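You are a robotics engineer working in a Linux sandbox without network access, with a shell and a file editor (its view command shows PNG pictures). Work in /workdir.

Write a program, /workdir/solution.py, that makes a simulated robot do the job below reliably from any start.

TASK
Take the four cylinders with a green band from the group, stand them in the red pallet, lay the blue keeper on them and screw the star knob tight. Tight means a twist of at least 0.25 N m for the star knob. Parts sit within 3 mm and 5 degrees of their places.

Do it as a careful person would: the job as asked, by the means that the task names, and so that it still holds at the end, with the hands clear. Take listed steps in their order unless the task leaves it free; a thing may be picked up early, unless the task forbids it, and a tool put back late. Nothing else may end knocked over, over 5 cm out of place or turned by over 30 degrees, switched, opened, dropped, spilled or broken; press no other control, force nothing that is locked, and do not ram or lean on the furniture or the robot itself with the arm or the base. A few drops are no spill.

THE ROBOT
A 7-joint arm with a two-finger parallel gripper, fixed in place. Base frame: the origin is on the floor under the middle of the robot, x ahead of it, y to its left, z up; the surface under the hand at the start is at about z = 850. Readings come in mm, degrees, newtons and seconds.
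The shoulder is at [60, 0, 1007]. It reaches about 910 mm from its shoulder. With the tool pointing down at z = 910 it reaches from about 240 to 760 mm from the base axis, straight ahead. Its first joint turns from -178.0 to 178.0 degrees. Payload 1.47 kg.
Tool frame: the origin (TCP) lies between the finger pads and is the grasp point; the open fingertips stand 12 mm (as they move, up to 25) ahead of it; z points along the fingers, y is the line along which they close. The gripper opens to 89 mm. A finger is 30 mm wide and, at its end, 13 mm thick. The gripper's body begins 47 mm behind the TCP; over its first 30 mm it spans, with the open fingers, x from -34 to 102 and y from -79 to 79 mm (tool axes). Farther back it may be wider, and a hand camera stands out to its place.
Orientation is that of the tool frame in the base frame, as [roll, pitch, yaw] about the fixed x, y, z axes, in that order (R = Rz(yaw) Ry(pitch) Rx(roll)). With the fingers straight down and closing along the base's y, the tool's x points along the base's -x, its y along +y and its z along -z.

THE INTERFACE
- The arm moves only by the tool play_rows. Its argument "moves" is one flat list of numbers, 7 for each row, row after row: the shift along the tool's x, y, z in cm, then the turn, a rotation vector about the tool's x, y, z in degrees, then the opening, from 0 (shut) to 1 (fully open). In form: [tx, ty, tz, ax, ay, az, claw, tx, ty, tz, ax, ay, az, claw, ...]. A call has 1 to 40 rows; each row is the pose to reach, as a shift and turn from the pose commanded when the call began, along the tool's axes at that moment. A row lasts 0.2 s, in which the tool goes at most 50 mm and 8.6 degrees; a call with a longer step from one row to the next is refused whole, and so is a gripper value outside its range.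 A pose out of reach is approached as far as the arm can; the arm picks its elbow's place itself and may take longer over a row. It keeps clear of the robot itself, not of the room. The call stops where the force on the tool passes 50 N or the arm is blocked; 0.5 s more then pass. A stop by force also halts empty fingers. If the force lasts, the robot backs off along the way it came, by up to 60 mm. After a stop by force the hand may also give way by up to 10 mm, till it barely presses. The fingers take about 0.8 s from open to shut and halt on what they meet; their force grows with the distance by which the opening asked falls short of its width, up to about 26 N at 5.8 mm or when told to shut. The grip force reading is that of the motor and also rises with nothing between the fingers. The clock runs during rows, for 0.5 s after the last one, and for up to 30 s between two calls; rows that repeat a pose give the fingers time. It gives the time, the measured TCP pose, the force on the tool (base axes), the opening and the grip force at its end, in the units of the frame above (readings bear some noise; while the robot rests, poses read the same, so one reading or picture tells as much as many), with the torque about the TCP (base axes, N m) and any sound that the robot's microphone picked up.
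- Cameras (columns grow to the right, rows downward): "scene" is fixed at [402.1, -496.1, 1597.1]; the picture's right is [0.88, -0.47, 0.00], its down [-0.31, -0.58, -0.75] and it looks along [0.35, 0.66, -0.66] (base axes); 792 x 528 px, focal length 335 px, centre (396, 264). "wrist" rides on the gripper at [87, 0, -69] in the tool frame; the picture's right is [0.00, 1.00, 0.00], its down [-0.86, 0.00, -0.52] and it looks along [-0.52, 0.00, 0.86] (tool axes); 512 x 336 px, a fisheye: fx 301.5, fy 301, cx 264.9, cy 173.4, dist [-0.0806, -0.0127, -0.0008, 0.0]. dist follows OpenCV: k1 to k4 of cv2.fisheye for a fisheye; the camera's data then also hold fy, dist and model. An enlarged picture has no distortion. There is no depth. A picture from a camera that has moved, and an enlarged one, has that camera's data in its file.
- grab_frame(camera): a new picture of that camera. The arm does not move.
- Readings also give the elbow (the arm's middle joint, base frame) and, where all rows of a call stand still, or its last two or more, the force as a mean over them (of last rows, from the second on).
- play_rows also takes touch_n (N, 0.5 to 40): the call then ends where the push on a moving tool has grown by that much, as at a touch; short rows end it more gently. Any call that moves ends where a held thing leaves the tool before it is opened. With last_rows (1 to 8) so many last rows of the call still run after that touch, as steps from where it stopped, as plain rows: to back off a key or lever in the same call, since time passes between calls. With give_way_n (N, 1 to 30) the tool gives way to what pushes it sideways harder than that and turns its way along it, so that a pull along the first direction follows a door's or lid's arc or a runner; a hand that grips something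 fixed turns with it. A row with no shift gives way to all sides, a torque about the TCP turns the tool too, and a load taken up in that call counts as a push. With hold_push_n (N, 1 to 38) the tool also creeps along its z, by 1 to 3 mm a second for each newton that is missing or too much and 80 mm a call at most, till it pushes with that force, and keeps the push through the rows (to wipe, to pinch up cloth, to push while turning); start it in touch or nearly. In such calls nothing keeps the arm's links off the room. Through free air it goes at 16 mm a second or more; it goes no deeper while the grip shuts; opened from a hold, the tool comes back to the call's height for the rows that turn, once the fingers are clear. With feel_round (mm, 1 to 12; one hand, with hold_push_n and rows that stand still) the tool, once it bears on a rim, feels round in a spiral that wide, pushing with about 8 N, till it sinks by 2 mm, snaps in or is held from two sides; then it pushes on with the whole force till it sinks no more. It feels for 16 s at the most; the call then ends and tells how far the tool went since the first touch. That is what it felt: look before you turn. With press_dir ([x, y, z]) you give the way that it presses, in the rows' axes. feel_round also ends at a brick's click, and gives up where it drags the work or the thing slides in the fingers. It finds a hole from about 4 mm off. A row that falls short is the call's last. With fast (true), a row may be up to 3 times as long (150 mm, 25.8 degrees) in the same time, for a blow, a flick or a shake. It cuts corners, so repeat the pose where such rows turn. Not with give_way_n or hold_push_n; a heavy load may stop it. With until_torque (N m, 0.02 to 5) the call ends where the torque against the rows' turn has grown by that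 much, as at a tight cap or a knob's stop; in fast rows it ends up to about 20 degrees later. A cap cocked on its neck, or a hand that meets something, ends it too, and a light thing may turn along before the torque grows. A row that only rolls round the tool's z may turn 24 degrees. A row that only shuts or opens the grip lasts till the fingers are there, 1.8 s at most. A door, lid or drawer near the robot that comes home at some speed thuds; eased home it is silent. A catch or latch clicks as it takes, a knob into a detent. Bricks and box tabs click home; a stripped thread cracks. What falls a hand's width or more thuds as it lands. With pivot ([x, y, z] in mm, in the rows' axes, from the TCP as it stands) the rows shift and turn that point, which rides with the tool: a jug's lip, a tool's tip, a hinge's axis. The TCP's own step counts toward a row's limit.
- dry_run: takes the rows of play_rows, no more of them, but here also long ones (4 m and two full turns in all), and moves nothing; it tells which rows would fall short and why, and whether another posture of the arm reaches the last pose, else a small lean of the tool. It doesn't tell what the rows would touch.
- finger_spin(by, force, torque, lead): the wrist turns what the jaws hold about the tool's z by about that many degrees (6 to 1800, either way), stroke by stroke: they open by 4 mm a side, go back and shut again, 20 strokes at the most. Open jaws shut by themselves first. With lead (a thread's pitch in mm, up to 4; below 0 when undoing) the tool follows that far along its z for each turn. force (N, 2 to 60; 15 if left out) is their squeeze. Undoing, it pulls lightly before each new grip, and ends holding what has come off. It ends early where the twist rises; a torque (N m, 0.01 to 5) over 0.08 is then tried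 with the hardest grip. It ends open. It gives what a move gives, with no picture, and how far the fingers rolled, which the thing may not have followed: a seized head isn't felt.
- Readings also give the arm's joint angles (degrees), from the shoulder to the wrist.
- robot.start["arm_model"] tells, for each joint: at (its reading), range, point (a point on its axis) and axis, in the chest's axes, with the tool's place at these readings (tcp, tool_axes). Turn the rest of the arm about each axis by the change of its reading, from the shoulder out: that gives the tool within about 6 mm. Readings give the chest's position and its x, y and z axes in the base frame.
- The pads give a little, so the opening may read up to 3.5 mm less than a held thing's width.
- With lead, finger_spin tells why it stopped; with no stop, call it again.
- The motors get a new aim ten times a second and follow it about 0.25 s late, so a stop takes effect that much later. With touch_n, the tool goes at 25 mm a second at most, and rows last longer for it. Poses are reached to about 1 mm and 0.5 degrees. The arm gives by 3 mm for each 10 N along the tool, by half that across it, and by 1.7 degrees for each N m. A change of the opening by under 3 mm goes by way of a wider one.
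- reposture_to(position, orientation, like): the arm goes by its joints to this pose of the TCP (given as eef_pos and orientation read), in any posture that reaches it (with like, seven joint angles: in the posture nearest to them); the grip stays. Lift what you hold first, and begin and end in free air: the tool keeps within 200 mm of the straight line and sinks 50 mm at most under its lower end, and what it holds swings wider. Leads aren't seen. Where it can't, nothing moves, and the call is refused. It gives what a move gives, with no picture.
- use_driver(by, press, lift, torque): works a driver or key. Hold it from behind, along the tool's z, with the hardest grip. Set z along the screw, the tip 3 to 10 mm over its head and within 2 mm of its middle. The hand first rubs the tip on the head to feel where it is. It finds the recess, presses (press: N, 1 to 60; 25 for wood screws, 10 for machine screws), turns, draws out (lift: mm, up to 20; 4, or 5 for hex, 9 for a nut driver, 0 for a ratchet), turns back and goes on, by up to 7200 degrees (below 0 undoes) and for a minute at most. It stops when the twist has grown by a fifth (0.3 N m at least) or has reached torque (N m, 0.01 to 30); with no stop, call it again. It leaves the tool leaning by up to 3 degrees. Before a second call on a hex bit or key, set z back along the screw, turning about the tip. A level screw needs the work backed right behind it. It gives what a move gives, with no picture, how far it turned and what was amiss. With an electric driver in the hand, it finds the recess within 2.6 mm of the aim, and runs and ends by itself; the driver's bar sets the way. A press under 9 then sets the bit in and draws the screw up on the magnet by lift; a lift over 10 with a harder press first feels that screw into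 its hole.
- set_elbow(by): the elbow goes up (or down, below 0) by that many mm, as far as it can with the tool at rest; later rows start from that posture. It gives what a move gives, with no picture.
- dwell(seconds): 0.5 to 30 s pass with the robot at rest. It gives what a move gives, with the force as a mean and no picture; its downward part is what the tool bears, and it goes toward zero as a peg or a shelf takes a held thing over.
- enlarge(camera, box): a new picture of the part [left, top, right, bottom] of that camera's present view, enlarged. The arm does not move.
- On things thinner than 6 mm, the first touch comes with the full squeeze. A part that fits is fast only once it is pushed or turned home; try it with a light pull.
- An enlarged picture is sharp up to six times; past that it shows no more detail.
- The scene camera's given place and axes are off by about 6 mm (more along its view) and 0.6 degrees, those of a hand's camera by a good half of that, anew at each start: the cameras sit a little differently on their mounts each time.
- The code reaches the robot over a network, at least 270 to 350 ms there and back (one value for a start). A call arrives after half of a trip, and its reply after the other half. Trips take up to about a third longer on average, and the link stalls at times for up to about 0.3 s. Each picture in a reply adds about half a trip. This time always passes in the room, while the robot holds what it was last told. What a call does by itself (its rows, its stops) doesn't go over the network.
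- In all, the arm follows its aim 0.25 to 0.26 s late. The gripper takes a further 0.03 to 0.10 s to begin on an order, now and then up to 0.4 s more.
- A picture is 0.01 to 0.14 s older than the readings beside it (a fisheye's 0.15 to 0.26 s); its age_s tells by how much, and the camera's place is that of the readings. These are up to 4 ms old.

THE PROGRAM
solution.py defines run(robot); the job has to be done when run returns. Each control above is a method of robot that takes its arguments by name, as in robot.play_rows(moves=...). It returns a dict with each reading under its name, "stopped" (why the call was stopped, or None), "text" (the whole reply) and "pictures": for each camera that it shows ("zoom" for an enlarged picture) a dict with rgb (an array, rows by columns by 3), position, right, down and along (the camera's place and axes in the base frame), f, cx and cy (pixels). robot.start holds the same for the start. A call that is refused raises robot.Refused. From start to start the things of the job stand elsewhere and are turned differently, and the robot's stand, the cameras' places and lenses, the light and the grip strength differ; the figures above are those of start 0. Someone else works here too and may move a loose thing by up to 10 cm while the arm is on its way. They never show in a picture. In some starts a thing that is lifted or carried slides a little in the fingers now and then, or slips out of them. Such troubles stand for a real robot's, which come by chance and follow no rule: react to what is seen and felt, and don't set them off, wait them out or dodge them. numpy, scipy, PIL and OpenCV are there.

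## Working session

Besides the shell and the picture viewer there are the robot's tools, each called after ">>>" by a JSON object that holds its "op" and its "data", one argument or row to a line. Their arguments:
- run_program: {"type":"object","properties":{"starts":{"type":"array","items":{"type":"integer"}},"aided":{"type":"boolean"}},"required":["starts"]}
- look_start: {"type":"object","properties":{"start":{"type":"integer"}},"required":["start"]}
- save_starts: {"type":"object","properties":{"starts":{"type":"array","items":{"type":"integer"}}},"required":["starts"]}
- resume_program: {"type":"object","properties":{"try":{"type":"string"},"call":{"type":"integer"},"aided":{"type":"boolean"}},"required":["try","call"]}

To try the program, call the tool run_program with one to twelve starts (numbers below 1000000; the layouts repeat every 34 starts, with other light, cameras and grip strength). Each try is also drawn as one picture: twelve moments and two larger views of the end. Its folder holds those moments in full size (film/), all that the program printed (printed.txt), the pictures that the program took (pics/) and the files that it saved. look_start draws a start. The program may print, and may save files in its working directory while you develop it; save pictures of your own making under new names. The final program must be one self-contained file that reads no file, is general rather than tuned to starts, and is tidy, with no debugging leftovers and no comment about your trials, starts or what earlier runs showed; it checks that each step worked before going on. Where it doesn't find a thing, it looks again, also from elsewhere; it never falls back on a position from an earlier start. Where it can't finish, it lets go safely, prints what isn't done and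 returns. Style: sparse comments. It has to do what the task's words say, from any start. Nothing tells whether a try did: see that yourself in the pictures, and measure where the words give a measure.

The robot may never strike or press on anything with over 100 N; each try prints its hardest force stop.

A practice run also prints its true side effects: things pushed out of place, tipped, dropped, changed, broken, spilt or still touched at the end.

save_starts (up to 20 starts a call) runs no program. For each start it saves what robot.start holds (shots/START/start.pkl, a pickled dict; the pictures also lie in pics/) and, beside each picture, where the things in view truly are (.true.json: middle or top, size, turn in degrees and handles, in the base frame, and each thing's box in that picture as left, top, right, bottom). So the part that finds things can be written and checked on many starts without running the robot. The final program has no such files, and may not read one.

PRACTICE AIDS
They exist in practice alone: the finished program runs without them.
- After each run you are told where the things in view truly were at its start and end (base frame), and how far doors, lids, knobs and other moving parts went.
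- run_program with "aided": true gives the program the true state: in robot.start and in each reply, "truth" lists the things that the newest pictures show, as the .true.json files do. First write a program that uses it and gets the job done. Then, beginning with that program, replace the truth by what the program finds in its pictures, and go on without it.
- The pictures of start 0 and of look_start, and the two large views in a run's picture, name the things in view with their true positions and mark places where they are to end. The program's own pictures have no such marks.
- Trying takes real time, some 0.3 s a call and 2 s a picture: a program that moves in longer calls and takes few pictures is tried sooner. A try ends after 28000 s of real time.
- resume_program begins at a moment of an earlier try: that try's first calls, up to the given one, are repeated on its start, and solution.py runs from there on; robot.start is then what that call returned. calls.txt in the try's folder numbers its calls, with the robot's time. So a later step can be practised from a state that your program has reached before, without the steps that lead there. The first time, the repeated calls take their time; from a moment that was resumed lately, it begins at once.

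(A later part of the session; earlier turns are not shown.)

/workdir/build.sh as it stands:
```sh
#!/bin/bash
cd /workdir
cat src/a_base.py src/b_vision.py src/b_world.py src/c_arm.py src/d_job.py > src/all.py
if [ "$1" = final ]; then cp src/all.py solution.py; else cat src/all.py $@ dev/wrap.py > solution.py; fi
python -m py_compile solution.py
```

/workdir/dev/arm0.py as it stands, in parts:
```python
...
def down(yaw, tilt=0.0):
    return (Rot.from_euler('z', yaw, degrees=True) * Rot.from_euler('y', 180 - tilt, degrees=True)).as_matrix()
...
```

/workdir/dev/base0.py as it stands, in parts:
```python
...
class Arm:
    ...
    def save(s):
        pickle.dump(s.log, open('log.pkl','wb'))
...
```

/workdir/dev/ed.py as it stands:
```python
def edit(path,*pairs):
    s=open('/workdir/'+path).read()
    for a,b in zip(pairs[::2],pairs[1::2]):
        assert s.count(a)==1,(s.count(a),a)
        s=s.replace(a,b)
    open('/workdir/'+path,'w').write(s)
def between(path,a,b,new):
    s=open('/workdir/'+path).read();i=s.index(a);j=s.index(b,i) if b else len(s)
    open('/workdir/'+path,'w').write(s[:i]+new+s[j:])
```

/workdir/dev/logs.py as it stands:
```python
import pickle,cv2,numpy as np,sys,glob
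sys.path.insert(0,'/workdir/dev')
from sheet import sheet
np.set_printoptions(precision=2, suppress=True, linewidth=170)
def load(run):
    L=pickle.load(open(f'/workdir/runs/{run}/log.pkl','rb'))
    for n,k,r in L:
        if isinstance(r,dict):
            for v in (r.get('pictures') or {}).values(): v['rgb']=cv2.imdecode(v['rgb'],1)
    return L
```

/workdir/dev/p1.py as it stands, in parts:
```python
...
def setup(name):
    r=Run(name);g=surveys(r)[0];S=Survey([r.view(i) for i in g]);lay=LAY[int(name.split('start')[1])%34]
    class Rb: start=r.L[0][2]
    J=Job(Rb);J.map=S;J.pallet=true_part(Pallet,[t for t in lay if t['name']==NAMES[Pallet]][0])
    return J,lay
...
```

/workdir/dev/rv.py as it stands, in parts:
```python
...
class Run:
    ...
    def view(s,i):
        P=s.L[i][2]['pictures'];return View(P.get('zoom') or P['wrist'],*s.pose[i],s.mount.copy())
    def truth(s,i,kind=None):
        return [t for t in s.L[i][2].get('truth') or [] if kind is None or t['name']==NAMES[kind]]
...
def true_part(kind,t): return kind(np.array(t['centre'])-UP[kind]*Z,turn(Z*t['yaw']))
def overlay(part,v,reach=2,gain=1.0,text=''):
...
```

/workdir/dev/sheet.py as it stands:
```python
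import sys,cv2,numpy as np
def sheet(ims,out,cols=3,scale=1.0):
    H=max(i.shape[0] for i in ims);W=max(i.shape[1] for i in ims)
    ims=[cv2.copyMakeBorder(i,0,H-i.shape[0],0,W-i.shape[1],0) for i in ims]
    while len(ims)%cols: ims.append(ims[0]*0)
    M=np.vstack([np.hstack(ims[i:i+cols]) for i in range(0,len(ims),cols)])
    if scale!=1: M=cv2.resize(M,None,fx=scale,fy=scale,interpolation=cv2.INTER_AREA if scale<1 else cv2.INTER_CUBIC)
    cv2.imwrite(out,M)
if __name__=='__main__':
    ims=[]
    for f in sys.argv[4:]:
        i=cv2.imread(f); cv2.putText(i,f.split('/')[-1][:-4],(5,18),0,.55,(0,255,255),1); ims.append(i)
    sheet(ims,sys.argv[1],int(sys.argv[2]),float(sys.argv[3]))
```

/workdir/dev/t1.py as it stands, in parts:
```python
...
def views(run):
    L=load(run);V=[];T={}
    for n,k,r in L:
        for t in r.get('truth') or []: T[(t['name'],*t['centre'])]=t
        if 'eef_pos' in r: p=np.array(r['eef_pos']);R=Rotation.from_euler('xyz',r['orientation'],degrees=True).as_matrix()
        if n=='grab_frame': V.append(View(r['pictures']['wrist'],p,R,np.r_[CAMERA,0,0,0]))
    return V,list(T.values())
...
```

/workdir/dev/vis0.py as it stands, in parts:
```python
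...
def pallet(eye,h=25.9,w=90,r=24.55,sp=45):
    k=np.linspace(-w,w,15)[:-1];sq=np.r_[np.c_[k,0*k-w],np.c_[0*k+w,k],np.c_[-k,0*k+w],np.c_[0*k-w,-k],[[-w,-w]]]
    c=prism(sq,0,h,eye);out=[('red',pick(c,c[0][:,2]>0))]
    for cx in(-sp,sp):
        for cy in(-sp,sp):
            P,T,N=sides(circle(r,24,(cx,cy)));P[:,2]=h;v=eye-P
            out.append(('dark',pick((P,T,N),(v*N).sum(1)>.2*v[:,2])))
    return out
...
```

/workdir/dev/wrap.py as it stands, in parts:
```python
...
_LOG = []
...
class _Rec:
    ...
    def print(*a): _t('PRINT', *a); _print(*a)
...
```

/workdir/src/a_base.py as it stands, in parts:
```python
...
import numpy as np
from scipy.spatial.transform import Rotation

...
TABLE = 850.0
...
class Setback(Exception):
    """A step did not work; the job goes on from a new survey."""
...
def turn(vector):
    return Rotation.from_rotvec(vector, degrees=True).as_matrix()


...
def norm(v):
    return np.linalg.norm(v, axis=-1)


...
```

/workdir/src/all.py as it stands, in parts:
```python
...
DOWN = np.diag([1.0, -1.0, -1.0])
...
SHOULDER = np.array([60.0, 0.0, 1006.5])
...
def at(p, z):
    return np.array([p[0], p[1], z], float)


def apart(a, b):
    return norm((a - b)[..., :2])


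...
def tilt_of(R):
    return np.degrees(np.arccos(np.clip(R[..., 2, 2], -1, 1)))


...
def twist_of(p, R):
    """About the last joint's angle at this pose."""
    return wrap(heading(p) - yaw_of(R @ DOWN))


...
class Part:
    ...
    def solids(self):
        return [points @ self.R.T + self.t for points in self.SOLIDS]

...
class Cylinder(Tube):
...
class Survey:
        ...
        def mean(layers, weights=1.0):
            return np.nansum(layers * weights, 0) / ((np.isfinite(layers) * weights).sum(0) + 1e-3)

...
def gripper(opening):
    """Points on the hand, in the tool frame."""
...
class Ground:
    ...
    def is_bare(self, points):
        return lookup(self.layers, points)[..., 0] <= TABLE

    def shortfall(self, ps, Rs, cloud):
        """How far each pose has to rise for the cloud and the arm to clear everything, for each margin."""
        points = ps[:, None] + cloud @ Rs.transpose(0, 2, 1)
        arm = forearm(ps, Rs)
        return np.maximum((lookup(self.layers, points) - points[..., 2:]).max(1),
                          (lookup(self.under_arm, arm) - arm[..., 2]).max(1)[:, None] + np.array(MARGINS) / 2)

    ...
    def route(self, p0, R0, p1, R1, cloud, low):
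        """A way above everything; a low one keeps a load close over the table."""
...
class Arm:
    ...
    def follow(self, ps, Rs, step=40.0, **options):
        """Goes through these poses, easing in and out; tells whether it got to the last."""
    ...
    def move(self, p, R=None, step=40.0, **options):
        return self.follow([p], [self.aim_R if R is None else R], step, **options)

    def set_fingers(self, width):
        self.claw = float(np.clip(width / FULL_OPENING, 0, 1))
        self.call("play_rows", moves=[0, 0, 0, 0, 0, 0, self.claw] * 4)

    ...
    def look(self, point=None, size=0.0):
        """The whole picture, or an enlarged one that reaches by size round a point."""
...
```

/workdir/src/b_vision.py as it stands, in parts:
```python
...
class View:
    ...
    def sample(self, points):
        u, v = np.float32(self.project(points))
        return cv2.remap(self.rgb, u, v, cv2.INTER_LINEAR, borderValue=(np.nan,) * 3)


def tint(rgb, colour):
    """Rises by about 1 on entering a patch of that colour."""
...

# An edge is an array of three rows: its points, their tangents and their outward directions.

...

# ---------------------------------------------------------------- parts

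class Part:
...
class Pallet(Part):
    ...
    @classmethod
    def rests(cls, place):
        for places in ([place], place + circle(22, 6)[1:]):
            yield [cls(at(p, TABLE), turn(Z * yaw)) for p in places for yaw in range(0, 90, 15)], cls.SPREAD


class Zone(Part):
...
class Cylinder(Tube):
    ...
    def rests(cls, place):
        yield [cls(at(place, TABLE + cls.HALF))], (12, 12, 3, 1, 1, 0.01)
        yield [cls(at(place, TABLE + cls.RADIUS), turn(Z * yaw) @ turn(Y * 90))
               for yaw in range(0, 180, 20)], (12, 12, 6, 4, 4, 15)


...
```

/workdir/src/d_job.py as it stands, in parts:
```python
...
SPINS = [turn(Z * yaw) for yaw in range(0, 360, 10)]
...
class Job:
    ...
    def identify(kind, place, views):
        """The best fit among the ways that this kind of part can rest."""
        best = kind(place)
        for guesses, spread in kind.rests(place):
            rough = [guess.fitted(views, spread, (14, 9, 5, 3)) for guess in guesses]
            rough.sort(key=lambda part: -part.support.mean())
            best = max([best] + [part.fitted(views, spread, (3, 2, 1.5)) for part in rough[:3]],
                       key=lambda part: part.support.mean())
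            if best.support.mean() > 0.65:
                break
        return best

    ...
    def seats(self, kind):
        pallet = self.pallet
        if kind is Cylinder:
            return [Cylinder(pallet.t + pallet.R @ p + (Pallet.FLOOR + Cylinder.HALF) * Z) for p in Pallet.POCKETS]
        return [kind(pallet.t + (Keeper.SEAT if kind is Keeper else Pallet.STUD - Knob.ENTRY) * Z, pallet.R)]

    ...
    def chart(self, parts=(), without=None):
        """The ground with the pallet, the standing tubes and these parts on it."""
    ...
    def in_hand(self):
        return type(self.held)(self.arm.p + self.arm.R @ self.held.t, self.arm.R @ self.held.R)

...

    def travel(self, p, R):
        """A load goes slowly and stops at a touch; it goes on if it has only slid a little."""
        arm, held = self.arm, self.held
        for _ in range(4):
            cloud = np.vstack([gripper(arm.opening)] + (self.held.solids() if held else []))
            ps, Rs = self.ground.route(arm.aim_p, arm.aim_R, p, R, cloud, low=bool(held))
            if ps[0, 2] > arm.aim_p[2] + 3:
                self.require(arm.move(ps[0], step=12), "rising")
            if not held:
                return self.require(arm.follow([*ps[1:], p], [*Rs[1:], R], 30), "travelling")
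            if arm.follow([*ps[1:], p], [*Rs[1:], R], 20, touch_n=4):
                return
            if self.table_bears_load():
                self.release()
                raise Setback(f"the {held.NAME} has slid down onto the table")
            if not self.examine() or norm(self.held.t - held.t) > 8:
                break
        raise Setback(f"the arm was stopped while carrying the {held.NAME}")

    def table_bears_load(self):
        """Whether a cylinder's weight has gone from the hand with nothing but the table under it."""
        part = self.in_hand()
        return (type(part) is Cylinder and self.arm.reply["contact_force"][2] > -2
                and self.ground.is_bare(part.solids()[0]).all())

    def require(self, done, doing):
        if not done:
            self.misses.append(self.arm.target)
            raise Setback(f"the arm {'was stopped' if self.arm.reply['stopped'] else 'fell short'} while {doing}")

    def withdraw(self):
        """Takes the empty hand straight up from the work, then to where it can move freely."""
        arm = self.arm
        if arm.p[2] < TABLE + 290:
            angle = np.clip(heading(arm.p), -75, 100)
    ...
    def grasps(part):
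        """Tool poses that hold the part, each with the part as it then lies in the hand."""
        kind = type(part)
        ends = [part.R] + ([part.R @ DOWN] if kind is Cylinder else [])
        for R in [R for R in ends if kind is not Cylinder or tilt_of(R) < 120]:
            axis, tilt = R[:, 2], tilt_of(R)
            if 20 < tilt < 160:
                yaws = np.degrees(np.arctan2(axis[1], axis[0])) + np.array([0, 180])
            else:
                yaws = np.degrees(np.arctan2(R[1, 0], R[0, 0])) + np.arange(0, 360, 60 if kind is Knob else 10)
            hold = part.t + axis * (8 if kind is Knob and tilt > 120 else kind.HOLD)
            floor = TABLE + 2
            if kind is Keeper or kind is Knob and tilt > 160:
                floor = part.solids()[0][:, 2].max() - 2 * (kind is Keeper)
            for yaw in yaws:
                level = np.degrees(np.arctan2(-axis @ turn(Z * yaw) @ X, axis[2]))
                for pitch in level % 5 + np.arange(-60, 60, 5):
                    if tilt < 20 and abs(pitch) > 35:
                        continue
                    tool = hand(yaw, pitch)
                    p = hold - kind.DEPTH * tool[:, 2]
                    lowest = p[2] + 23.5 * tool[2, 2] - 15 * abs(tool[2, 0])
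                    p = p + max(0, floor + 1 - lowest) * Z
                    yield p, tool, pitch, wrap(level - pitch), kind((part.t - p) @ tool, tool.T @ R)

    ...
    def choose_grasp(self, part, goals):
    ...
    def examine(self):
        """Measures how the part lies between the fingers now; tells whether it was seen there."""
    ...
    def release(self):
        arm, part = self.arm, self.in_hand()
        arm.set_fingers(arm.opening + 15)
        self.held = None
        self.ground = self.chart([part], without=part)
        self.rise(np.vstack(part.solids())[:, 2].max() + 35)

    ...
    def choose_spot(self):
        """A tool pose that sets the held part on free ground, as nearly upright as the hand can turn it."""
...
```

```bash
cd /workdir && for s in 142 115 120 122 114; do echo == $s; grep -B3 -E "PRINT Setback: (the arm was|.*slid|.*left)" runs/031_start$s/trace.txt | grep -vE "^--|take_on|fitted" | cut -c1-110; done; cd dev; python t10.py | tail -8
```

```text
== 142
#182 call play_rows t=396 p=[220.3 447.  997.3] F=[1.1, 0.8, -3.8] T=[0.0, 0.02, 0.03] o=46.6 stopped in row 1
#183 PRINT Setback: the arm was stopped while carrying the banded cylinder.
#232 route to [ 224.  453. 1003.] z 967..1004 len 163 twist 10
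#233 call play_rows t=503 p=[249.1 581.3 985.1] F=[0.7, -0.4, 0.6] T=[0.01, -0.01, 0.02] o=47.9 stopped in row
#235 PRINT Setback: the banded cylinder has slid down onto the table.
#273 route to [ 224.  453. 1005.] z 968..1005 len 153 twist 10
#274 call play_rows t=584 p=[258.3 586.3 972.4] F=[0.3, 0.4, 0.1] T=[0.01, 0.03, -0.01] o=53.0 stopped in row 
#276 PRINT Setback: the banded cylinder has slid down onto the table.
#362 route to [  5. 616. 967.] z 967..968 len 128 twist 5
#363 call play_rows t=767 p=[  3.  649.9 968.6] F=[-0.6, -0.5, -0.1] T=[0.03, -0.01, 0.01] o=47.7 stopped in r
#365 PRINT Setback: the banded cylinder has slid down onto the table.
== 115
#184 route to [ 319.  325. 1022.] z 985..1022 len 535 twist -88
#186 call play_rows t=413 p=[552.8 384.2 983.9] F=[-0.3, -0.9, -0.4] T=[0.01, -0.01, -0.02] o=50.4 stopped in 
#188 PRINT Setback: the banded cylinder has slid down onto the table.
#317 route to [ 338.  237. 1077.] z 966..1077 len 409 twist 30
#318 call play_rows t=702 p=[527.  339.6 972. ] F=[0.1, 0.6, 0.4] T=[-0.02, -0.01, 0.01] o=47.9 stopped in row
#320 PRINT Setback: the banded cylinder has slid down onto the table.
== 120
#103 route to [ 329.  307. 1003.] z 966..1003 len 235 twist 59
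#104 call play_rows t=222 p=[523.  370.2 967.4] F=[0.1, 0.4, -0.4] T=[-0.06, 0.01, 0.01] o=49.8 stopped in row
#106 PRINT Setback: the banded cylinder has slid down onto the table.
#145 route to [ 328.  307. 1011.] z 967..1011 len 225 twist 59
#146 call play_rows t=307 p=[522.3 370.8 967.1] F=[-0.2, 0.6, 0.2] T=[-0.03, -0.02, 0.02] o=52.4 stopped in ro
#148 PRINT Setback: the banded cylinder has slid down onto the table.
#279 route to [ 250.  265. 1005.] z 968..1029 len 559 twist 144
#280 call play_rows t=598 p=[259.8 566.  969.9] F=[0.8, 0.8, -0.1] T=[-0.04, 0.01, 0.03] o=47.8 stopped in row
#282 PRINT Setback: the banded cylinder has slid down onto the table.
#321 route to [ 249.  267. 1077.] z 982..1077 len 445 twist 124
#323 call play_rows t=686 p=[177.  484.5 981.9] F=[0.4, 0.7, 0.4] T=[0.04, 0.01, -0.01] o=46.4 stopped in row 
#325 PRINT Setback: the banded cylinder has slid down onto the table.
#410 route to [ 267.  326. 1103.] z 923..1103 len 322 twist 41
#411 call play_rows t=882 p=[466.6 128.1 933.9] F=[0.0, 0.0, 0.5] T=[0.02, 0.06, 0.03] o=0.0 stopped in row 6:
#411 PRINT Setback: the keeper has left the fingers.
== 122
#230 route to [ 237.  292. 1005.] z 968..1031 len 583 twist 149
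#231 call play_rows t=505 p=[ 64.3 496.  972.6] F=[0.9, -0.9, 0.5] T=[0.01, -0.01, -0.04] o=51.0 stopped in ro
#233 PRINT Setback: the banded cylinder has slid down onto the table.
== 114
#304 route to [ 199.  392. 1096.] z 915..1096 len 455 twist -90
#305 call play_rows t=698 p=[448.9 251.1 918.7] F=[0.3, 0.1, 4.2] T=[0.03, -0.03, 0.03] o=0.0 stopped in row 1
#305 PRINT Setback: the star knob has left the fingers.
837 42 False [ 205.  122. 1236.] [ 226.  418. 1048.] [ 27. -19. -18.] [(78, 0), (92, 0), (138, 60), (78, 65)]
838 52 True [ 206.  121. 1236.] [ 226.  417. 1048.] [ 27. -19. -18.] [(78, 0), (92, 0), (138, 60), (78, 64)]
839 7 False [ 169.  107. 1262.] [ 230.  415. 1105.] [ 27. -17. -15.] [(130, 0), (140, 0), (176, 51), (119, 47)]
../runs/030_start102 [264, 265, 297, 298, 335, 336, 367, 368] ['the forearm leant on something, up to 37 N', 'the forearm leant on something, up to 37 N']
0 10 3467 [ 5. 20. 46.] -7.0 2.0 wz 1131.0 ez 1159.0
10 30 320 [12. 25. 52.] -13.0 3.0 wz 1088.0 ez 1137.0
30 45 72 [15. 37. 54.] -34.0 3.0 wz 1089.0 ez 1173.0
45 70 152 [37. 57. 76.] -53.0 -4.0 wz 1034.0 ez 1137.0
```

```bash
cd /workdir/dev && cat > p2.py <<'E'
from p1 import *
import p1
def run1(name,mode):
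    J,lay=setup(name);out=[]
    cyl=sorted([true_part(Cylinder,t) for t in lay if t['name']==NAMES[Cylinder]],key=lambda c:apart(c.t,SHOULDER))
    group=np.mean([c.t for c in cyl],0);tubes=list(J.map.tubes)
    def placings(held,goals):
        Rs=np.array([g.R@held.R.T for g in goals]);ps=np.array([g.t for g in goals])-Rs@held.t
        costs=J.costs(ps,Rs,held.WIDTH+14,held.LIFT)
        if len(goals)==len(empty)*36 and abs(goals[0].t[2]-921)<1:
            d=np.array([apart(g.t,SHOULDER if mode==0 else group) for g in goals]);costs=costs-(d-d.max())/(40 if mode==0 else 20)-max(apart(g.t,SHOULDER) for g in goals)/40
        return ps,Rs,costs
    J.placings=placings;J.loaded=[]
    for c in cyl:
        empty=[s for s in J.seats(Cylinder) if all(apart(s.t,o.t)>5 for o in J.loaded)];goals=[Cylinder(s.t,sp) for s in empty for sp in SPINS];tag=''
        J.map.tubes=[t for t in J.map.tubes if apart(t.t,c.t)>30]
        for k in range(3):
            J.ground=J.chart();p,R,held=J.choose_grasp(c,goals);J.arm.p,J.arm.R,J.held=p+26*Z,R,held
            ps,Rs,cs=J.placings(held,goals)
            if np.isfinite(cs.min()) and tilt_of(held.R@DOWN)<=21: break
            p2,R2,t=J.choose_spot();c=Cylinder(at(p2+R2@held.t,909));tag+='*'
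        b=cs.argmin();way,_=J.ground.route(J.arm.p,R,ps[b]+27*Z,Rs[b],np.vstack([gripper(47)]+held.solids()),True)
        room=(J.ground.shortfall(ps[b:b+1],Rs[b:b+1],gripper(61))<0).sum()
        out.append((way[:,2].max(),apart(way[1:],way[:-1]).sum(),room,len(tag),abs(twist_of(ps[b],Rs[b]))));J.loaded.append(Cylinder(goals[b].t))
    return out
def one(name): return [run1(name,m) for m in (0,1)]
if __name__=='__main__':
    names={int(d.split('start')[1])%34:os.path.basename(d) for d in sorted(glob.glob('../runs/0[23][0-9]_*')) if os.path.exists(d+'/log.pkl') and d[8:11]>='024'}
    with mp.Pool(2) as P: A=np.array(P.map(one,[names[k] for k in sorted(names)]))
    np.save('p2.npy',A)
    for m in (0,1):
        B=A[:,m];print(m,'high',(B[...,0]>1040).sum(0),'len',B[...,1].mean(0).round(),'room',[np.bincount(B[:,i,2].astype(int),minlength=5).tolist() for i in range(4)],'regrip',B[...,3].sum(0),'twist',B[...,4].mean(0).round())
E
time OMP_NUM_THREADS=1 timeout 570 python p2.py 2>&1 | grep -v Warn | cut -c1-260
```

```text
0 high [0 0 2 7] len [203. 236. 426. 495.] room [[0, 0, 0, 0, 31], [0, 0, 0, 1, 30], [0, 0, 0, 0, 31], [0, 0, 12, 5, 14]] regrip [0. 0. 0. 3.] twist [ 17.  57. 106. 101.]
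1 high [3 1 0 0] len [321. 307. 275. 285.] room [[0, 0, 0, 0, 31], [0, 0, 0, 1, 30], [0, 0, 0, 0, 31], [0, 0, 6, 0, 25]] regrip [0. 0. 0. 3.] twist [112. 101.  45.  40.]
real	5m30.817s
user	9m59.554s
sys	0m34.392s
```

```bash
cd /workdir/dev && cat > e1.py <<'E'
from ed import *
between('src/d_job.py','    def travel(','    def require(','''    def travel(self, p, R):
        """A load goes slowly and stops at a touch; it goes on if it has only slid a little."""
        arm, held = self.arm, self.held
        for _ in range(4):
            cloud = np.vstack([gripper(arm.opening)] + (self.held.solids() if held else []))
            end = p + R @ (held.t - self.held.t) if held else p
            ps, Rs = self.ground.route(arm.aim_p, arm.aim_R, end, R, cloud, low=bool(held))
            if ps[0, 2] > arm.aim_p[2] + 3:
                self.require(arm.move(ps[0], step=12), "rising")
            if not held:
                return self.require(arm.follow([*ps[1:], end], [*Rs[1:], R], 30), "travelling")
            if arm.follow([*ps[1:], end], [*Rs[1:], R], 20, touch_n=4):
                return
            if not arm.reply["stopped"]:
                break
            if type(held) is Cylinder and arm.reply["contact_force"][2] > -2:
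                self.save_cylinder()
                raise Setback(f"the {held.NAME} has slipped")
            if not self.examine() or norm(self.held.t - held.t) > 18:
                break
        self.require(False, f"carrying the {held.NAME}")

    def save_cylinder(self):
        """Its weight has gone from the hand: on the table it is let go, elsewhere gripped again lower down."""
        arm = self.arm
        if self.ground.is_bare(self.in_hand().solids()[0]).all():
            return self.release()
        arm.set_fingers(0)
        if arm.holding:
            arm.set_fingers(Cylinder.WIDTH + 8)
            arm.move(arm.aim_p - 22 * Z, step=3, touch_n=4)
            arm.set_fingers(0)

''')
edit('src/b_vision.py','''    def rests(cls, place):
        yield [cls(at(place, TABLE + cls.HALF))], (12, 12, 3, 1, 1, 0.01)
        yield [cls(at(place, TABLE + cls.RADIUS), turn(Z * yaw) @ turn(Y * 90))
               for yaw in range(0, 180, 20)], (12, 12, 6, 4, 4, 15)
''','''    def rests(cls, place, views):
        yield [cls(at(place, TABLE + cls.HALF))], (12, 12, 3, 1, 1, 0.01)
        lying = [turn(Z * yaw) @ turn(Y * 90) for yaw in range(0, 180, 20)]
        yield [cls(at(place, TABLE + cls.RADIUS), R) for R in lying], (12, 12, 6, 4, 4, 15)
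        middle = centre_of(views, "green", place, cls.RADIUS)
        yield [cls(middle, R) for R in lying + leaning(0, 15, 35, 60)], (10, 10, 10, 10, 10, 10)
''','''    def rests(cls, place):
        for places''','''    def rests(cls, place, views):
        for places''','''    def rests(cls, place):
        yield [cls(at(place, TABLE + 3), turn(Z * yaw)) for yaw in range(0, 90, 15)], (9, 9, 5, 4, 4, 9)
''','''    def rests(cls, place, views):
        spins = [turn(Z * yaw) for yaw in range(0, 90, 15)]
        yield [cls(at(place, TABLE + 3), spin) for spin in spins], (9, 9, 5, 4, 4, 9)
        middle = centre_of(views, "blue", place, 60)
        yield [cls(middle - 20 * R[:, 2], R @ spin) for R in leaning(0, 15) for spin in spins], (12, 12, 12, 9, 9, 9)
''','''    def rests(cls, place):
        def resting''','''    def rests(cls, place, views):
        def resting''',
'''# An edge is''','''def centre_of(views, colour, place, radius):
    """The middle of the ball near a place that shows that colour best in all views."""
    points = at(place, TABLE) + np.moveaxis(np.mgrid[-100:100:5, -100:100:5, 0:200:5], 0, -1)
    shares = np.array([tint(view.sample(points.reshape(40, -1, 3)), colour) for view in views])
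    agreed = np.nan_to_num(np.fmin.reduce(shares)).reshape(points.shape[:3])
    return points.reshape(-1, 3)[gaussian_filter(agreed, radius / 10, mode="constant").argmax()]


# An edge is''',
'''# ---------------------------------------------------------------- parts
''','''def leaning(*tilts):
    return [turn(turn(Z * yaw) @ X * tilt) for tilt in tilts for yaw in range(0, 360 if tilt else 1, 45)]


# ---------------------------------------------------------------- parts
''')
edit('src/a_base.py','from scipy.spatial','from scipy.ndimage import gaussian_filter\nfrom scipy.spatial')
edit('src/d_job.py','kind.rests(place):','kind.rests(place, views):',
'''            floor = TABLE + 2
            if kind is Keeper or kind is Knob and tilt > 160:
''','''            floor = max(TABLE + 2, np.vstack(part.solids())[:, 2].min() + 1)
            if kind is Keeper or kind is Knob and tilt > 160:
''')
E
python e1.py && cat > k5.py <<'E'


# practice only: lets parts slip on purpose over the pallet
_insert = Job.insert; _count = {}
def insert(self, goals):
    kind = type(self.held); n = len(self.loaded); arm = self.arm
    if (kind, n) in _count or kind.__name__ not in KINDS: return _insert(self, goals)
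    _count[kind, n] = 1
    rng = np.random.default_rng(int(self.pallet.t[0]) + n)
    ps, Rs, costs = self.placings(self.held, goals); b = costs.argmin()
    if not np.isfinite(costs[b]): return _insert(self, goals)
    way, Ws = self.ground.route(arm.aim_p, arm.aim_R, ps[b] + (kind.ENTRY + 12) * Z, Rs[b], np.vstack([gripper(arm.opening)] + self.held.solids()), low=True)
    near = [i for i in range(len(way)) if not self.ground.is_bare(self.held.solids()[0] @ Ws[i].T + way[i]).all()]
    i = near[rng.integers(len(near))]
    arm.move(way[0], step=12); arm.follow(way[1:i + 1], Ws[1:i + 1], 20)
    arm.set_fingers(arm.opening + 5); arm.claw = 0.0
    arm.look()
    print('slipped at', arm.p.round(), [(t['centre'], t['tilt']) for t in _LOG[-1][2]['truth'] if t['name'] == _N[kind.__name__] and apart(np.array(t['centre']), arm.p) < 150 and t['centre'][2] != 921])
    if kind is Cylinder and SAVE(n): self.save_cylinder()
    raise Setback('experiment')
Job.insert = insert
KINDS = ('Cylinder',); SAVE = lambda n: True
_adv = Job.advance
def advance(self):
    r = _adv(self)
    return r or len(self.loaded) == 4 and KINDS == ('Cylinder',)
Job.advance = advance
E
cd .. && ./build.sh dev/k5.py
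```

```text
(no output)
```

>>> {"op": "run_program", "data": {
  "starts": [0,1,4,7,9],
  "aided": true
}}

```text
start 0: the program ran to its end; ended at 1163 s after 561 calls; force stops 0; side effects: none; picture: runs/032_start0/film.png
truly, at the start (base frame, mm): transfer pallet middle [186.0, 324.0, 936.0], turned 77.0 degrees; banded cylinder middle [324.0, 483.0, 909.0], turned 151.0 degrees; banded cylinder middle [544.0, 306.0, 909.0], turned 142.0 degrees; banded cylinder middle [363.0, 696.0, 909.0], turned 90.0 degrees; banded cylinder middle [184.0, 575.0, 909.0], turned -93.0 degrees; keeper cross middle [403.0, 110.0, 874.0], turned -20.0 degrees; star knob middle [549.0, 103.0, 869.0], turned -30.0 degrees
truly, at the end (base frame, mm): transfer pallet middle [186.0, 324.0, 936.0], turned 77.0 degrees; banded cylinder middle [219.0, 271.0, 921.0], turned -179.0 degrees; banded cylinder middle [239.0, 358.0, 921.0], turned -146.0 degrees; banded cylinder middle [131.0, 292.0, 921.0], turned -123.0 degrees; banded cylinder middle [153.0, 378.0, 921.0], turned 6.0 degrees; keeper cross middle [185.0, 324.0, 988.0], turned 77.0 degrees; star knob middle [549.0, 103.0, 869.0], turned -30.0 degrees; black cylinder middle [490.0, 443.0, 909.0], turned 66.0 degrees; black cylinder middle [488.0, 517.0, 909.0], turned 29.0 degrees; keeper tray middle [436.0, 98.0, 857.0], turned -20.0 degrees; black cylinder middle [564.0, 443.0, 909.0], turned 103.0 degrees; black cylinder middle [484.0, 590.0, 909.0], turned -8.0 degrees; black cylinder middle [560.0, 517.0, 909.0], turned 140.0 degrees
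slipped at [ 268.  408. 1004.] [([274.0, 506.0, 873.0], 90)]
Setback: experiment.
Setback: the banded cylinder has slipped.
slipped at [ 164.  429. 1003.] [([162.0, 436.0, 939.0], 3)]
Setback: experiment.
slipped at [272. 275. 996.] [([272.0, 306.0, 943.0], 27)]
Setback: experiment.
slipped at [  98.  305. 1004.] [([99.0, 306.0, 939.0], 0)]
Setback: experiment.
Setback: the banded cylinder has slipped.
Done: four cylinders and the keeper are on the pallet, and the knob is tight.

start 1: the program ran to its end; ended at 1741 s after 898 calls; force stops 0; side effects: pal tube0 is still touched; picture: runs/032_start1/film.png
truly, at the start (base frame, mm): transfer pallet middle [193.0, 303.0, 936.0], turned 124.0 degrees; banded cylinder middle [199.0, 616.0, 909.0], turned 163.0 degrees; banded cylinder middle [308.0, 452.0, 909.0], turned 119.0 degrees; banded cylinder middle [549.0, 353.0, 909.0], turned -140.0 degrees; banded cylinder middle [387.0, 568.0, 909.0], turned 128.0 degrees; keeper cross middle [468.0, 29.0, 873.0], turned 78.0 degrees; star knob middle [587.0, 293.0, 865.0], turned -169.0 degrees; black cylinder middle [490.0, 443.0, 909.0], turned 66.0 degrees; black cylinder middle [488.0, 517.0, 909.0], turned 29.0 degrees
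truly, at the end (base frame, mm): transfer pallet middle [279.0, 272.0, 936.0], turned 122.0 degrees; banded cylinder middle [107.0, 99.0, 799.0], turned -82.0 degrees; banded cylinder middle [292.0, 333.0, 921.0], turned 156.0 degrees; banded cylinder middle [340.0, 257.0, 921.0], turned 120.0 degrees; banded cylinder middle [217.0, 285.0, 921.0], turned 149.0 degrees; keeper cross middle [468.0, 29.0, 873.0], turned 78.0 degrees; star knob middle [587.0, 293.0, 865.0], turned -169.0 degrees; black cylinder middle [490.0, 443.0, 909.0], turned 66.0 degrees; black cylinder middle [488.0, 517.0, 909.0], turned 29.0 degrees; black cylinder middle [484.0, 590.0, 909.0], turned -8.0 degrees; black cylinder middle [564.0, 443.0, 909.0], turned 103.0 degrees; black cylinder middle [560.0, 517.0, 909.0], turned 140.0 degrees; black cylinder middle [484.0, 666.0, 909.0], turned -45.0 degrees
Setback: the views of the pallet do not agree.
slipped at [ 309.  372. 1003.] [([310.0, 373.0, 939.0], 0)]
Setback: experiment.
slipped at [ 370.  274. 1003.] [([370.0, 275.0, 939.0], 0)]
Setback: experiment.
slipped at [ 218.  333. 1006.] [([216.0, 335.0, 939.0], 0)]
Setback: experiment.
slipped at [ 223.  216. 1020.] [([222.0, 216.0, 939.0], 0)]
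Setback: experiment.
Setback: the banded cylinder was not found.
Setback: the banded cylinder was not found.
Setback: the banded cylinder was not found.
Setback: the banded cylinder was not found.
Setback: the banded cylinder was not found.
Setback: the banded cylinder was not found.
Setback: the banded cylinder was not found.
Setback: the banded cylinder was not found.
Setback: the banded cylinder was not found.
Setback: the banded cylinder was not found.
Setback: the banded cylinder was not found.
Setback: the banded cylinder was not found.
Setback: the banded cylinder was not found.
Setback: the banded cylinder was not found.
Setback: the banded cylinder was not found.
Setback: the banded cylinder was not found.
Setback: the banded cylinder was not found.
Setback: the banded cylinder was not found.
Not done: 1 cylinder(s), the keeper and the knob.

start 4: the program ran to its end; ended at 1848 s after 991 calls; force stops 0; side effects: none; picture: runs/032_start4/film.png
truly, at the start (base frame, mm): transfer pallet middle [264.0, 272.0, 936.0], turned 138.0 degrees; banded cylinder middle [443.0, 509.0, 909.0], turned -70.0 degrees; banded cylinder middle [500.0, 293.0, 909.0], turned 99.0 degrees; banded cylinder middle [399.0, 366.0, 909.0], turned -48.0 degrees; banded cylinder middle [278.0, 523.0, 909.0], turned -47.0 degrees; keeper cross middle [492.0, 41.0, 874.0], turned -57.0 degrees; star knob middle [634.0, 220.0, 865.0], turned -112.0 degrees; keeper tray middle [510.0, 11.0, 857.0], turned -57.0 degrees
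truly, at the end (base frame, mm): transfer pallet middle [264.0, 272.0, 936.0], turned 138.0 degrees; banded cylinder middle [200.0, 269.0, 921.0], turned -147.0 degrees; banded cylinder middle [260.0, 335.0, 921.0], turned 100.0 degrees; banded cylinder middle [328.0, 276.0, 921.0], turned -171.0 degrees; banded cylinder middle [223.0, 206.0, 939.0], turned -144.0 degrees; keeper cross middle [492.0, 41.0, 874.0], turned -57.0 degrees; star knob middle [634.0, 220.0, 865.0], turned -112.0 degrees
slipped at [ 306.  374. 1004.] [([401.0, 418.0, 873.0], 90)]
Setback: experiment.
slipped at [372. 344. 951.] [([359.0, 474.0, 873.0], 90)]
Setback: experiment.
Setback: the banded cylinder has slipped.
slipped at [ 213.  231. 1078.] [([214.0, 229.0, 939.0], 0)]
Setback: experiment.
Setback: the banded cylinder has slipped.
Setback: the banded cylinder does not go into its place.
Setback: the banded cylinder was not found.
Setback: the banded cylinder was not found.
Setback: the banded cylinder was not found.
Setback: the banded cylinder was not found.
Setback: the banded cylinder was not found.
Setback: the banded cylinder was not found.
Setback: the banded cylinder was not found.
Setback: the banded cylinder was not found.
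Setback: the banded cylinder was not found.
Setback: the banded cylinder was not found.
Setback: the banded cylinder was not found.
Setback: the banded cylinder was not found.
Setback: the banded cylinder was not found.
Setback: the banded cylinder was not found.
Setback: the banded cylinder was not found.
Setback: the banded cylinder was not found.
Not done: 1 cylinder(s), the keeper and the knob.

start 7: the program ran to its end; ended at 1157 s after 546 calls; force stops 0; side effects: none; picture: runs/032_start7/film.png
truly, at the start (base frame, mm): transfer pallet middle [207.0, 319.0, 936.0], turned 112.0 degrees; banded cylinder middle [379.0, 664.0, 909.0], turned -28.0 degrees; banded cylinder middle [345.0, 527.0, 909.0], turned -24.0 degrees; banded cylinder middle [434.0, 438.0, 909.0], turned 26.0 degrees; banded cylinder middle [258.0, 645.0, 909.0], turned -167.0 degrees; keeper cross middle [590.0, 336.0, 872.0], turned 76.0 degrees; star knob middle [466.0, 136.0, 865.0], turned 71.0 degrees; black cylinder middle [490.0, 514.0, 909.0], turned 66.0 degrees; black cylinder middle [488.0, 587.0, 909.0], turned 29.0 degrees
truly, at the end (base frame, mm): transfer pallet middle [207.0, 319.0, 936.0], turned 112.0 degrees; banded cylinder middle [149.0, 343.0, 921.0], turned -57.0 degrees; banded cylinder middle [231.0, 377.0, 921.0], turned 53.0 degrees; banded cylinder middle [265.0, 294.0, 921.0], turned 59.0 degrees; banded cylinder middle [182.0, 260.0, 921.0], turned -114.0 degrees; keeper cross middle [207.0, 319.0, 988.0], turned 112.0 degrees; star knob middle [466.0, 136.0, 865.0], turned 71.0 degrees; keeper tray middle [511.0, 237.0, 857.0], turned -48.0 degrees; black cylinder middle [490.0, 514.0, 909.0], turned 66.0 degrees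; black cylinder middle [488.0, 587.0, 909.0], turned 29.0 degrees; black cylinder middle [563.0, 513.0, 909.0], turned 103.0 degrees
Setback: the banded cylinder is no longer where it was.
slipped at [ 273.  446. 1002.] [([285.0, 448.0, 909.0], 0)]
Setback: experiment.
slipped at [ 311.  354. 1001.] [([371.0, 313.0, 883.0], 80)]
Setback: experiment.
slipped at [ 148.  342. 1000.] []
Setback: experiment.
slipped at [ 123.  250. 1003.] [([123.0, 249.0, 939.0], 2)]
Setback: experiment.
Done: four cylinders and the keeper are on the pallet, and the knob is tight.

start 9: the program ran to its end; ended at 1397 s after 651 calls; force stops 0; side effects: pal tube2 was dropped, not set down; pal tube0 was dropped, not set down; picture: runs/032_start9/film.png
truly, at the start (base frame, mm): transfer pallet middle [271.0, 243.0, 936.0], turned -45.0 degrees; banded cylinder middle [236.0, 599.0, 909.0], turned -110.0 degrees; banded cylinder middle [282.0, 443.0, 909.0], turned -104.0 degrees; banded cylinder middle [613.0, 256.0, 909.0], turned 147.0 degrees; banded cylinder middle [332.0, 533.0, 909.0], turned -128.0 degrees; keeper cross middle [499.0, 79.0, 874.0], turned -57.0 degrees; star knob middle [392.0, 405.0, 865.0], turned -130.0 degrees; black cylinder middle [525.0, 407.0, 909.0], turned 66.0 degrees; black cylinder middle [523.0, 481.0, 909.0], turned 29.0 degrees; black cylinder middle [520.0, 554.0, 909.0], turned -8.0 degrees; black cylinder middle [599.0, 407.0, 909.0], turned 103.0 degrees; black cylinder middle [596.0, 482.0, 909.0], turned 140.0 degrees; black cylinder middle [519.0, 630.0, 909.0], turned -45.0 degrees
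truly, at the end (base frame, mm): transfer pallet middle [271.0, 243.0, 936.0], turned -45.0 degrees; banded cylinder middle [270.0, 180.0, 921.0], turned -67.0 degrees; banded cylinder middle [334.0, 242.0, 921.0], turned -150.0 degrees; banded cylinder middle [207.0, 243.0, 921.0], turned 44.0 degrees; banded cylinder middle [271.0, 307.0, 921.0], turned -88.0 degrees; keeper cross middle [270.0, 243.0, 988.0], turned -45.0 degrees; star knob middle [430.0, 399.0, 866.0], turned -166.0 degrees; black cylinder middle [525.0, 407.0, 909.0], turned 66.0 degrees; keeper tray middle [518.0, 49.0, 857.0], turned -57.0 degrees; black cylinder middle [523.0, 481.0, 909.0], turned 29.0 degrees; black cylinder middle [599.0, 407.0, 909.0], turned 103.0 degrees; black cylinder middle [520.0, 554.0, 909.0], turned -8.0 degrees; black cylinder middle [596.0, 482.0, 909.0], turned 140.0 degrees
slipped at [ 331.  295. 1003.] [([378.0, 311.0, 909.0], 0)]
Setback: experiment.
Setback: the banded cylinder is no longer where it was.
slipped at [ 271.  306. 1002.] []
Setback: experiment.
slipped at [ 493.  178. 1049.] [([443.0, 251.0, 873.0], 90)]
Setback: experiment.
Setback: the banded cylinder has slipped.
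slipped at [ 315.  358. 1095.] [([366.0, 451.0, 873.0], 90)]
Setback: experiment.
Setback: the arm was stopped while carrying the banded cylinder.
Done: four cylinders and the keeper are on the pallet, and the knob is tight.
```

```bash
cd /workdir && grep -v shows_in runs/032_start4/trace.txt | awk '/slipped at \[ 213/{f=1} f' | head -42 | cut -c1-165 | sed -E 's/call play_rows //; s/fitted //; s/ +/ /g'; echo; grep -v shows_in runs/032_start1/trace.txt | awk '/slipped at \[ 223/{f=1} f' | head -14 | cut -c1-165 | sed -E 's/call play_rows //; s/fitted //; s/ +/ /g'
```

```text
#334 PRINT slipped at [ 213. 231. 1078.] [([214.0, 229.0, 939.0], 0)]
#335 PRINT Setback: experiment.
#359 review Pallet [263.5 272.8 850. ] tilt 0.0 sup [0.57 0.9 0.62] err [-0.5 0.8 0. ] yaw 0.5 ttilt 0
#365 identify Cylinder [274.5 318.4 963.4] tilt 2.7 sup [0.88 0.07 0. ] err [ 14.5 -16.6 42.4] yaw 0.0 ttilt 0
#371 identify Cylinder [443.5 509.3 909. ] tilt 0.3 sup [0.82 0.5 0.76] err [0.5 0.3 0. ] yaw 0.0 ttilt 0
#371 choose_grasp [443. 509. 940.] r 637 twist -7 lean 0
#374 grip Cylinder [443.2 508.4 908.8] tilt 0.2 sup [0.81] err [ 0.2 -0.6 -0.2] yaw 0.0 ttilt 0
#378 t=794 p=[443.3 508. 939.7] F=[0.0, 0.6, -0.2] T=[0.0, 0.0, -0.03] o=68.7 
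#378 take_on [ 0.2 -0.2 30.9] axis [ 0.1 -0.3 0. ] open 68.7
#381 examine Cylinder [442.7 509. 933.8] tilt 0.3 sup [0.87] err [-1.3 -0. -1.2] yaw -0.0 ttilt 0
#381 take_on [-0.1 -0.3 32.2] axis [-0.1 -0.2 0. ] open 46.0
#381 route to [ 200. 269. 1004.] z 967..1004 len 460 twist -127
#382 t=806 p=[326.5 498.9 967.9] F=[0.4, 0.1, -0.1] T=[-0.04, -0.03, 0.01] o=49.4 stopped in row 9: the force on the tool chang 
#384 PRINT Setback: the banded cylinder has slipped.
#407 review Pallet [264.8 272.8 850. ] tilt 0.0 sup [0.58 0.89 0.64] err [0.8 0.8 0. ] yaw 0.3 ttilt 0
#413 identify Cylinder [210.8 228.3 927.5] tilt 1.5 sup [0.62 0.54 0.08] err [ -3.2 -0.7 -11.5] yaw -0.0 ttilt 0
#419 identify Cylinder [325.2 498.3 907.7] tilt 0.1 sup [0.81 0.93 0.77] err [ 0.2 0.3 -1.3] yaw 0.0 ttilt 0
#419 choose_grasp [325. 498. 939.] r 564 twist 2 lean 0
#422 grip Cylinder [324.1 498. 908.1] tilt 0.2 sup [0.73] err [-0.9 -0. -0.9] yaw -0.0 ttilt 0
#425 t=884 p=[324.2 497.3 939.3] F=[-0.7, 0.3, 0.0] T=[0.0, 0.0, 0.01] o=69.0 
#425 take_on [ 0.4 -0.4 31.2] axis [ 0. -0. 0.] open 69.0
#428 examine Cylinder [324.5 498.1 933.7] tilt 0.1 sup [0.87] err [-0.5 0.1 -0.3] yaw -0.0 ttilt 0
#428 take_on [ 0.8 -0.1 30.6] axis [ 0. -0.2 0. ] open 46.0
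#428 route to [ 201. 269. 1003.] z 966..1003 len 300 twist -118
#429 t=904 p=[200.6 268.6 989.8] F=[-1.5, 1.1, -5.1] T=[-0.04, 0.02, -0.01] o=45.4 stopped in row 23: the force on the tool chan 
#430 examine Cylinder [199.3 268.7 954.5] tilt 0.0 sup [0.78] err [ 0.3 -0.3 -0.5] yaw 0.0 ttilt 1
#430 take_on [ 1.2 -0. 35.3] axis [ 0.1 -0.2 0. ] open 45.4
#430 route to [ 201. 268. 1007.] z 1007..1007 len 1 twist -118
#432 t=910 p=[202.4 268.4 983.1] F=[0.0, 0.9, -6.3] T=[-0.02, 0.0, 0.02] o=45.4 
#433 sight Pallet [263.8 272.5 850. ] tilt 0.0 sup [0.25] err [-0.2 0.5 0. ] yaw 0.1 ttilt 0
#434 examine Cylinder [201. 268.3 947.7] tilt 0.3 sup [0.76] err [ 0. 0.3 -0.3] yaw -0.0 ttilt 0
#434 take_on [ 1.2 -0.2 35.4] axis [-0.1 0. 0. ] open 45.4
#438 t=918 p=[201. 271.4 978.4] F=[-1.2, 0.0, -4.1] T=[-0.11, -0.01, -0.03] o=45.4 stopped in row 6: the force on the tool chang 
#439 examine Cylinder [200.3 270.1 943.4] tilt 1.5 sup [0.79] err [ 0.3 -0.9 -0.6] yaw -0.0 ttilt 1
#439 take_on [ 0.9 -0.3 35. ] axis [-0.2 -0.2 0. ] open 45.4
#441 sight Pallet [263.8 272.4 850. ] tilt 0.0 sup [0.24] err [-0.2 0.4 0. ] yaw 0.1 ttilt 0
#442 examine Cylinder [200.4 271.5 944.9] tilt 0.3 sup [0.79] err [ 0.4 -0.5 -0.1] yaw -0.0 ttilt 0
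#442 take_on [ 0.9 -0.3 35.3] axis [-0. -0.1 0. ] open 45.4
#446 t=928 p=[200.8 271.9 978.8] F=[-0.2, 1.0, -4.6] T=[-0.15, 0.0, -0.03] o=45.4 stopped in row 6: the force on the tool chang 
#447 examine Cylinder [200.1 270.9 943.7] tilt 1.4 sup [0.83] err [ 0.1 -0.1 -0.3] yaw -0.0 ttilt 1
#447 take_on [ 0.9 -0.2 35.1] axis [-0.2 -0.3 0. ] open 45.4
#449 sight Pallet [264. 272.8 850. ] tilt 0.0 sup [0.24] err [-0. 0.8 0. ] yaw -0.0 ttilt 0

#407 PRINT slipped at [ 223. 216. 1020.] [([222.0, 216.0, 939.0], 0)]
#408 PRINT Setback: experiment.
#432 review Pallet [278.6 272.7 850. ] tilt 0.0 sup [0.58 0.89 0.54] err [-0.4 0.7 0. ] yaw 0.4 ttilt 0
#438 identify Cylinder [810.9 494.5 902.1] tilt 54.1 sup [0.2 0.24 0.26] err [470.9 237.5 -18.9] yaw -0.0 ttilt 0
#438 PRINT Setback: the banded cylinder was not found.
#459 review Pallet [279. 270.6 850. ] tilt 0.0 sup [0.66 0.8 0.6 ] err [-0. -1.4 -0. ] yaw 0.3 ttilt 0
#465 identify Cylinder [813.9 492.7 903. ] tilt 50.4 sup [0.28 0.26 0.29] err [473.9 235.7 -18. ] yaw -0.0 ttilt 0
#465 PRINT Setback: the banded cylinder was not found.
#486 review Pallet [278.2 272. 850. ] tilt 0.0 sup [0.6 0.87 0.58] err [-0.8 0. -0. ] yaw 0.4 ttilt 0
#492 identify Cylinder [782.7 536.9 923.7] tilt 17.5 sup [0.14 0.32 0.12] err [442.7 279.9 2.7] yaw -0.0 ttilt 0
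#492 PRINT Setback: the banded cylinder was not found.
#513 review Pallet [278.7 270.9 850. ] tilt 0.0 sup [0.6 0.84 0.53] err [-0.3 -1.1 0. ] yaw 0.4 ttilt 0
#519 identify Cylinder [810.6 514.3 903.2] tilt 15.8 sup [0.18 0.26 0.2 ] err [470.6 257.3 -17.8] yaw 0.0 ttilt 0
#519 PRINT Setback: the banded cylinder was not found.
```

```bash
cd /workdir && grep -v shows_in runs/032_start4/trace.txt | grep -E "identify|PRINT" | tail -8 | cut -c1-165 | sed -E 's/ +/ /g'; cat dev/t6.py; cd dev; python - <<'E'
from rv import *
for n,a,b in (('032_start1',403,412),('032_start1',425,433)):
  r=Run(n)
  for i in range(a,b):
    nm,k,rep=r.L[i]
    print(i,nm,rep.get('eef_pos'),rep.get('opening'),rep.get('gripper_force'),rep.get('contact_force'),[(t['centre'],t['tilt']) for t in r.truth(i,Cylinder) if t['centre'][2]!=921])
r=Run('032_start4')
from sheet import *
ims=[overlay(None,r.view(i)) for i in (409,411,413)]
sheet(ims,'/workdir/pics/k_a.png',3,.8)
E
```

```text
#910 PRINT Setback: the banded cylinder was not found.
#937 identify Cylinder [222.5 203.9 929.3] tilt 1.3 sup [0.15 0.62 0.69] err [-0.5 -2.1 -9.7] yaw -0.0 ttilt 0
#937 PRINT Setback: the banded cylinder was not found.
#964 identify Cylinder [229.4 198.1 916. ] tilt 1.7 sup [0.08 0.03 0.44] err [ 6.4 -7.9 -23. ] yaw -0.0 ttilt 0
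#964 PRINT Setback: the banded cylinder was not found.
#991 identify Cylinder [221.2 200.9 913.3] tilt 0.8 sup [0.05 0.61 0.05] err [ -1.8 -5.1 -25.7] yaw -0.0 ttilt 0
#991 PRINT Setback: the banded cylinder was not found.
#991 PRINT Not done: 1 cylinder(s), the keeper and the knob.
from rv import *
import sys
ims=[]
for a in sys.argv[2:]:
    n,k=a.split(':');k=int(k);r=Run(n);v=r.view(k);kind=globals()[sys.argv[1]]
    T=r.truth(k,kind); t=min(T,key=lambda t:np.hypot(*(np.array(v.project(np.array(t['centre'])))-256)))
    p=true_part(kind,t).fitted([v],(4,4,.7,.7,.7,4))
    ims.append(cv2.resize(overlay(p,v,1.5,1.3,f'{a} {p.support.round(2)}'),(440,440)))
while len(ims)%3: ims.append(0*ims[0])
cv2.imwrite('../pics/k_a.png',np.vstack([np.hstack(ims[i:i+3]) for i in range(0,len(ims),3)]))
403 enlarge None None None None [([154.0, 419.0, 936.0], 0)]
404 play_rows [153.7, 420.7, 965.3] 46.4 28.7 [0.0, 0.6, -6.6] [([153.0, 420.0, 934.0], 0)]
405 play_rows [222.3, 216.2, 1019.7] 45.9 27.3 [0.5, -0.1, -5.2] [([222.0, 216.0, 988.0], 1)]
406 play_rows [222.3, 216.2, 1019.6] 50.8 0.0 [0.2, -0.8, -0.3] [([222.0, 216.0, 939.0], 0)]
407 grab_frame None None None None [([222.0, 216.0, 939.0], 0)]
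408 play_rows [223.8, 215.0, 1024.1] 0.0 22.4 [1.6, -0.2, 6.7] [([207.0, 214.0, 939.0], 5)]
409 play_rows [224.0, 214.8, 1024.0] 70.0 0.0 [-0.3, 0.1, -0.4] [([104.0, 94.0, 800.0], 177)]
410 play_rows [222.7, 214.7, 1061.4] 70.0 0.0 [-0.8, 0.7, -0.3] [([105.0, 98.0, 799.0], 180)]
411 play_rows [272.2, 278.5, 1160.0] 70.0 0.0 [0.3, -0.4, -0.1] [([105.0, 98.0, 799.0], 180)]
425 reposture_to [587.0, 5.8, 1267.0] 88.7 0.1 [0.4, 0.0, 0.5] [([105.0, 98.0, 799.0], 180)]
426 grab_frame None None None None [([105.0, 98.0, 799.0], 180)]
427 reposture_to [372.2, 91.8, 1228.8] 88.7 0.0 [0.2, 0.1, 1.1] [([105.0, 98.0, 799.0], 180)]
428 enlarge None None None None [([105.0, 98.0, 799.0], 180)]
429 reposture_to [285.8, 255.7, 1220.9] 88.7 0.1 [0.5, -0.3, 0.4] [([105.0, 98.0, 799.0], 180)]
430 enlarge None None None None [([105.0, 98.0, 799.0], 180)]
431 reposture_to [101.8, 325.4, 1227.1] 88.7 0.0 [-0.7, 0.3, 0.0] [([105.0, 98.0, 799.0], 180)]
432 enlarge None None None None [([105.0, 98.0, 799.0], 180)]
```

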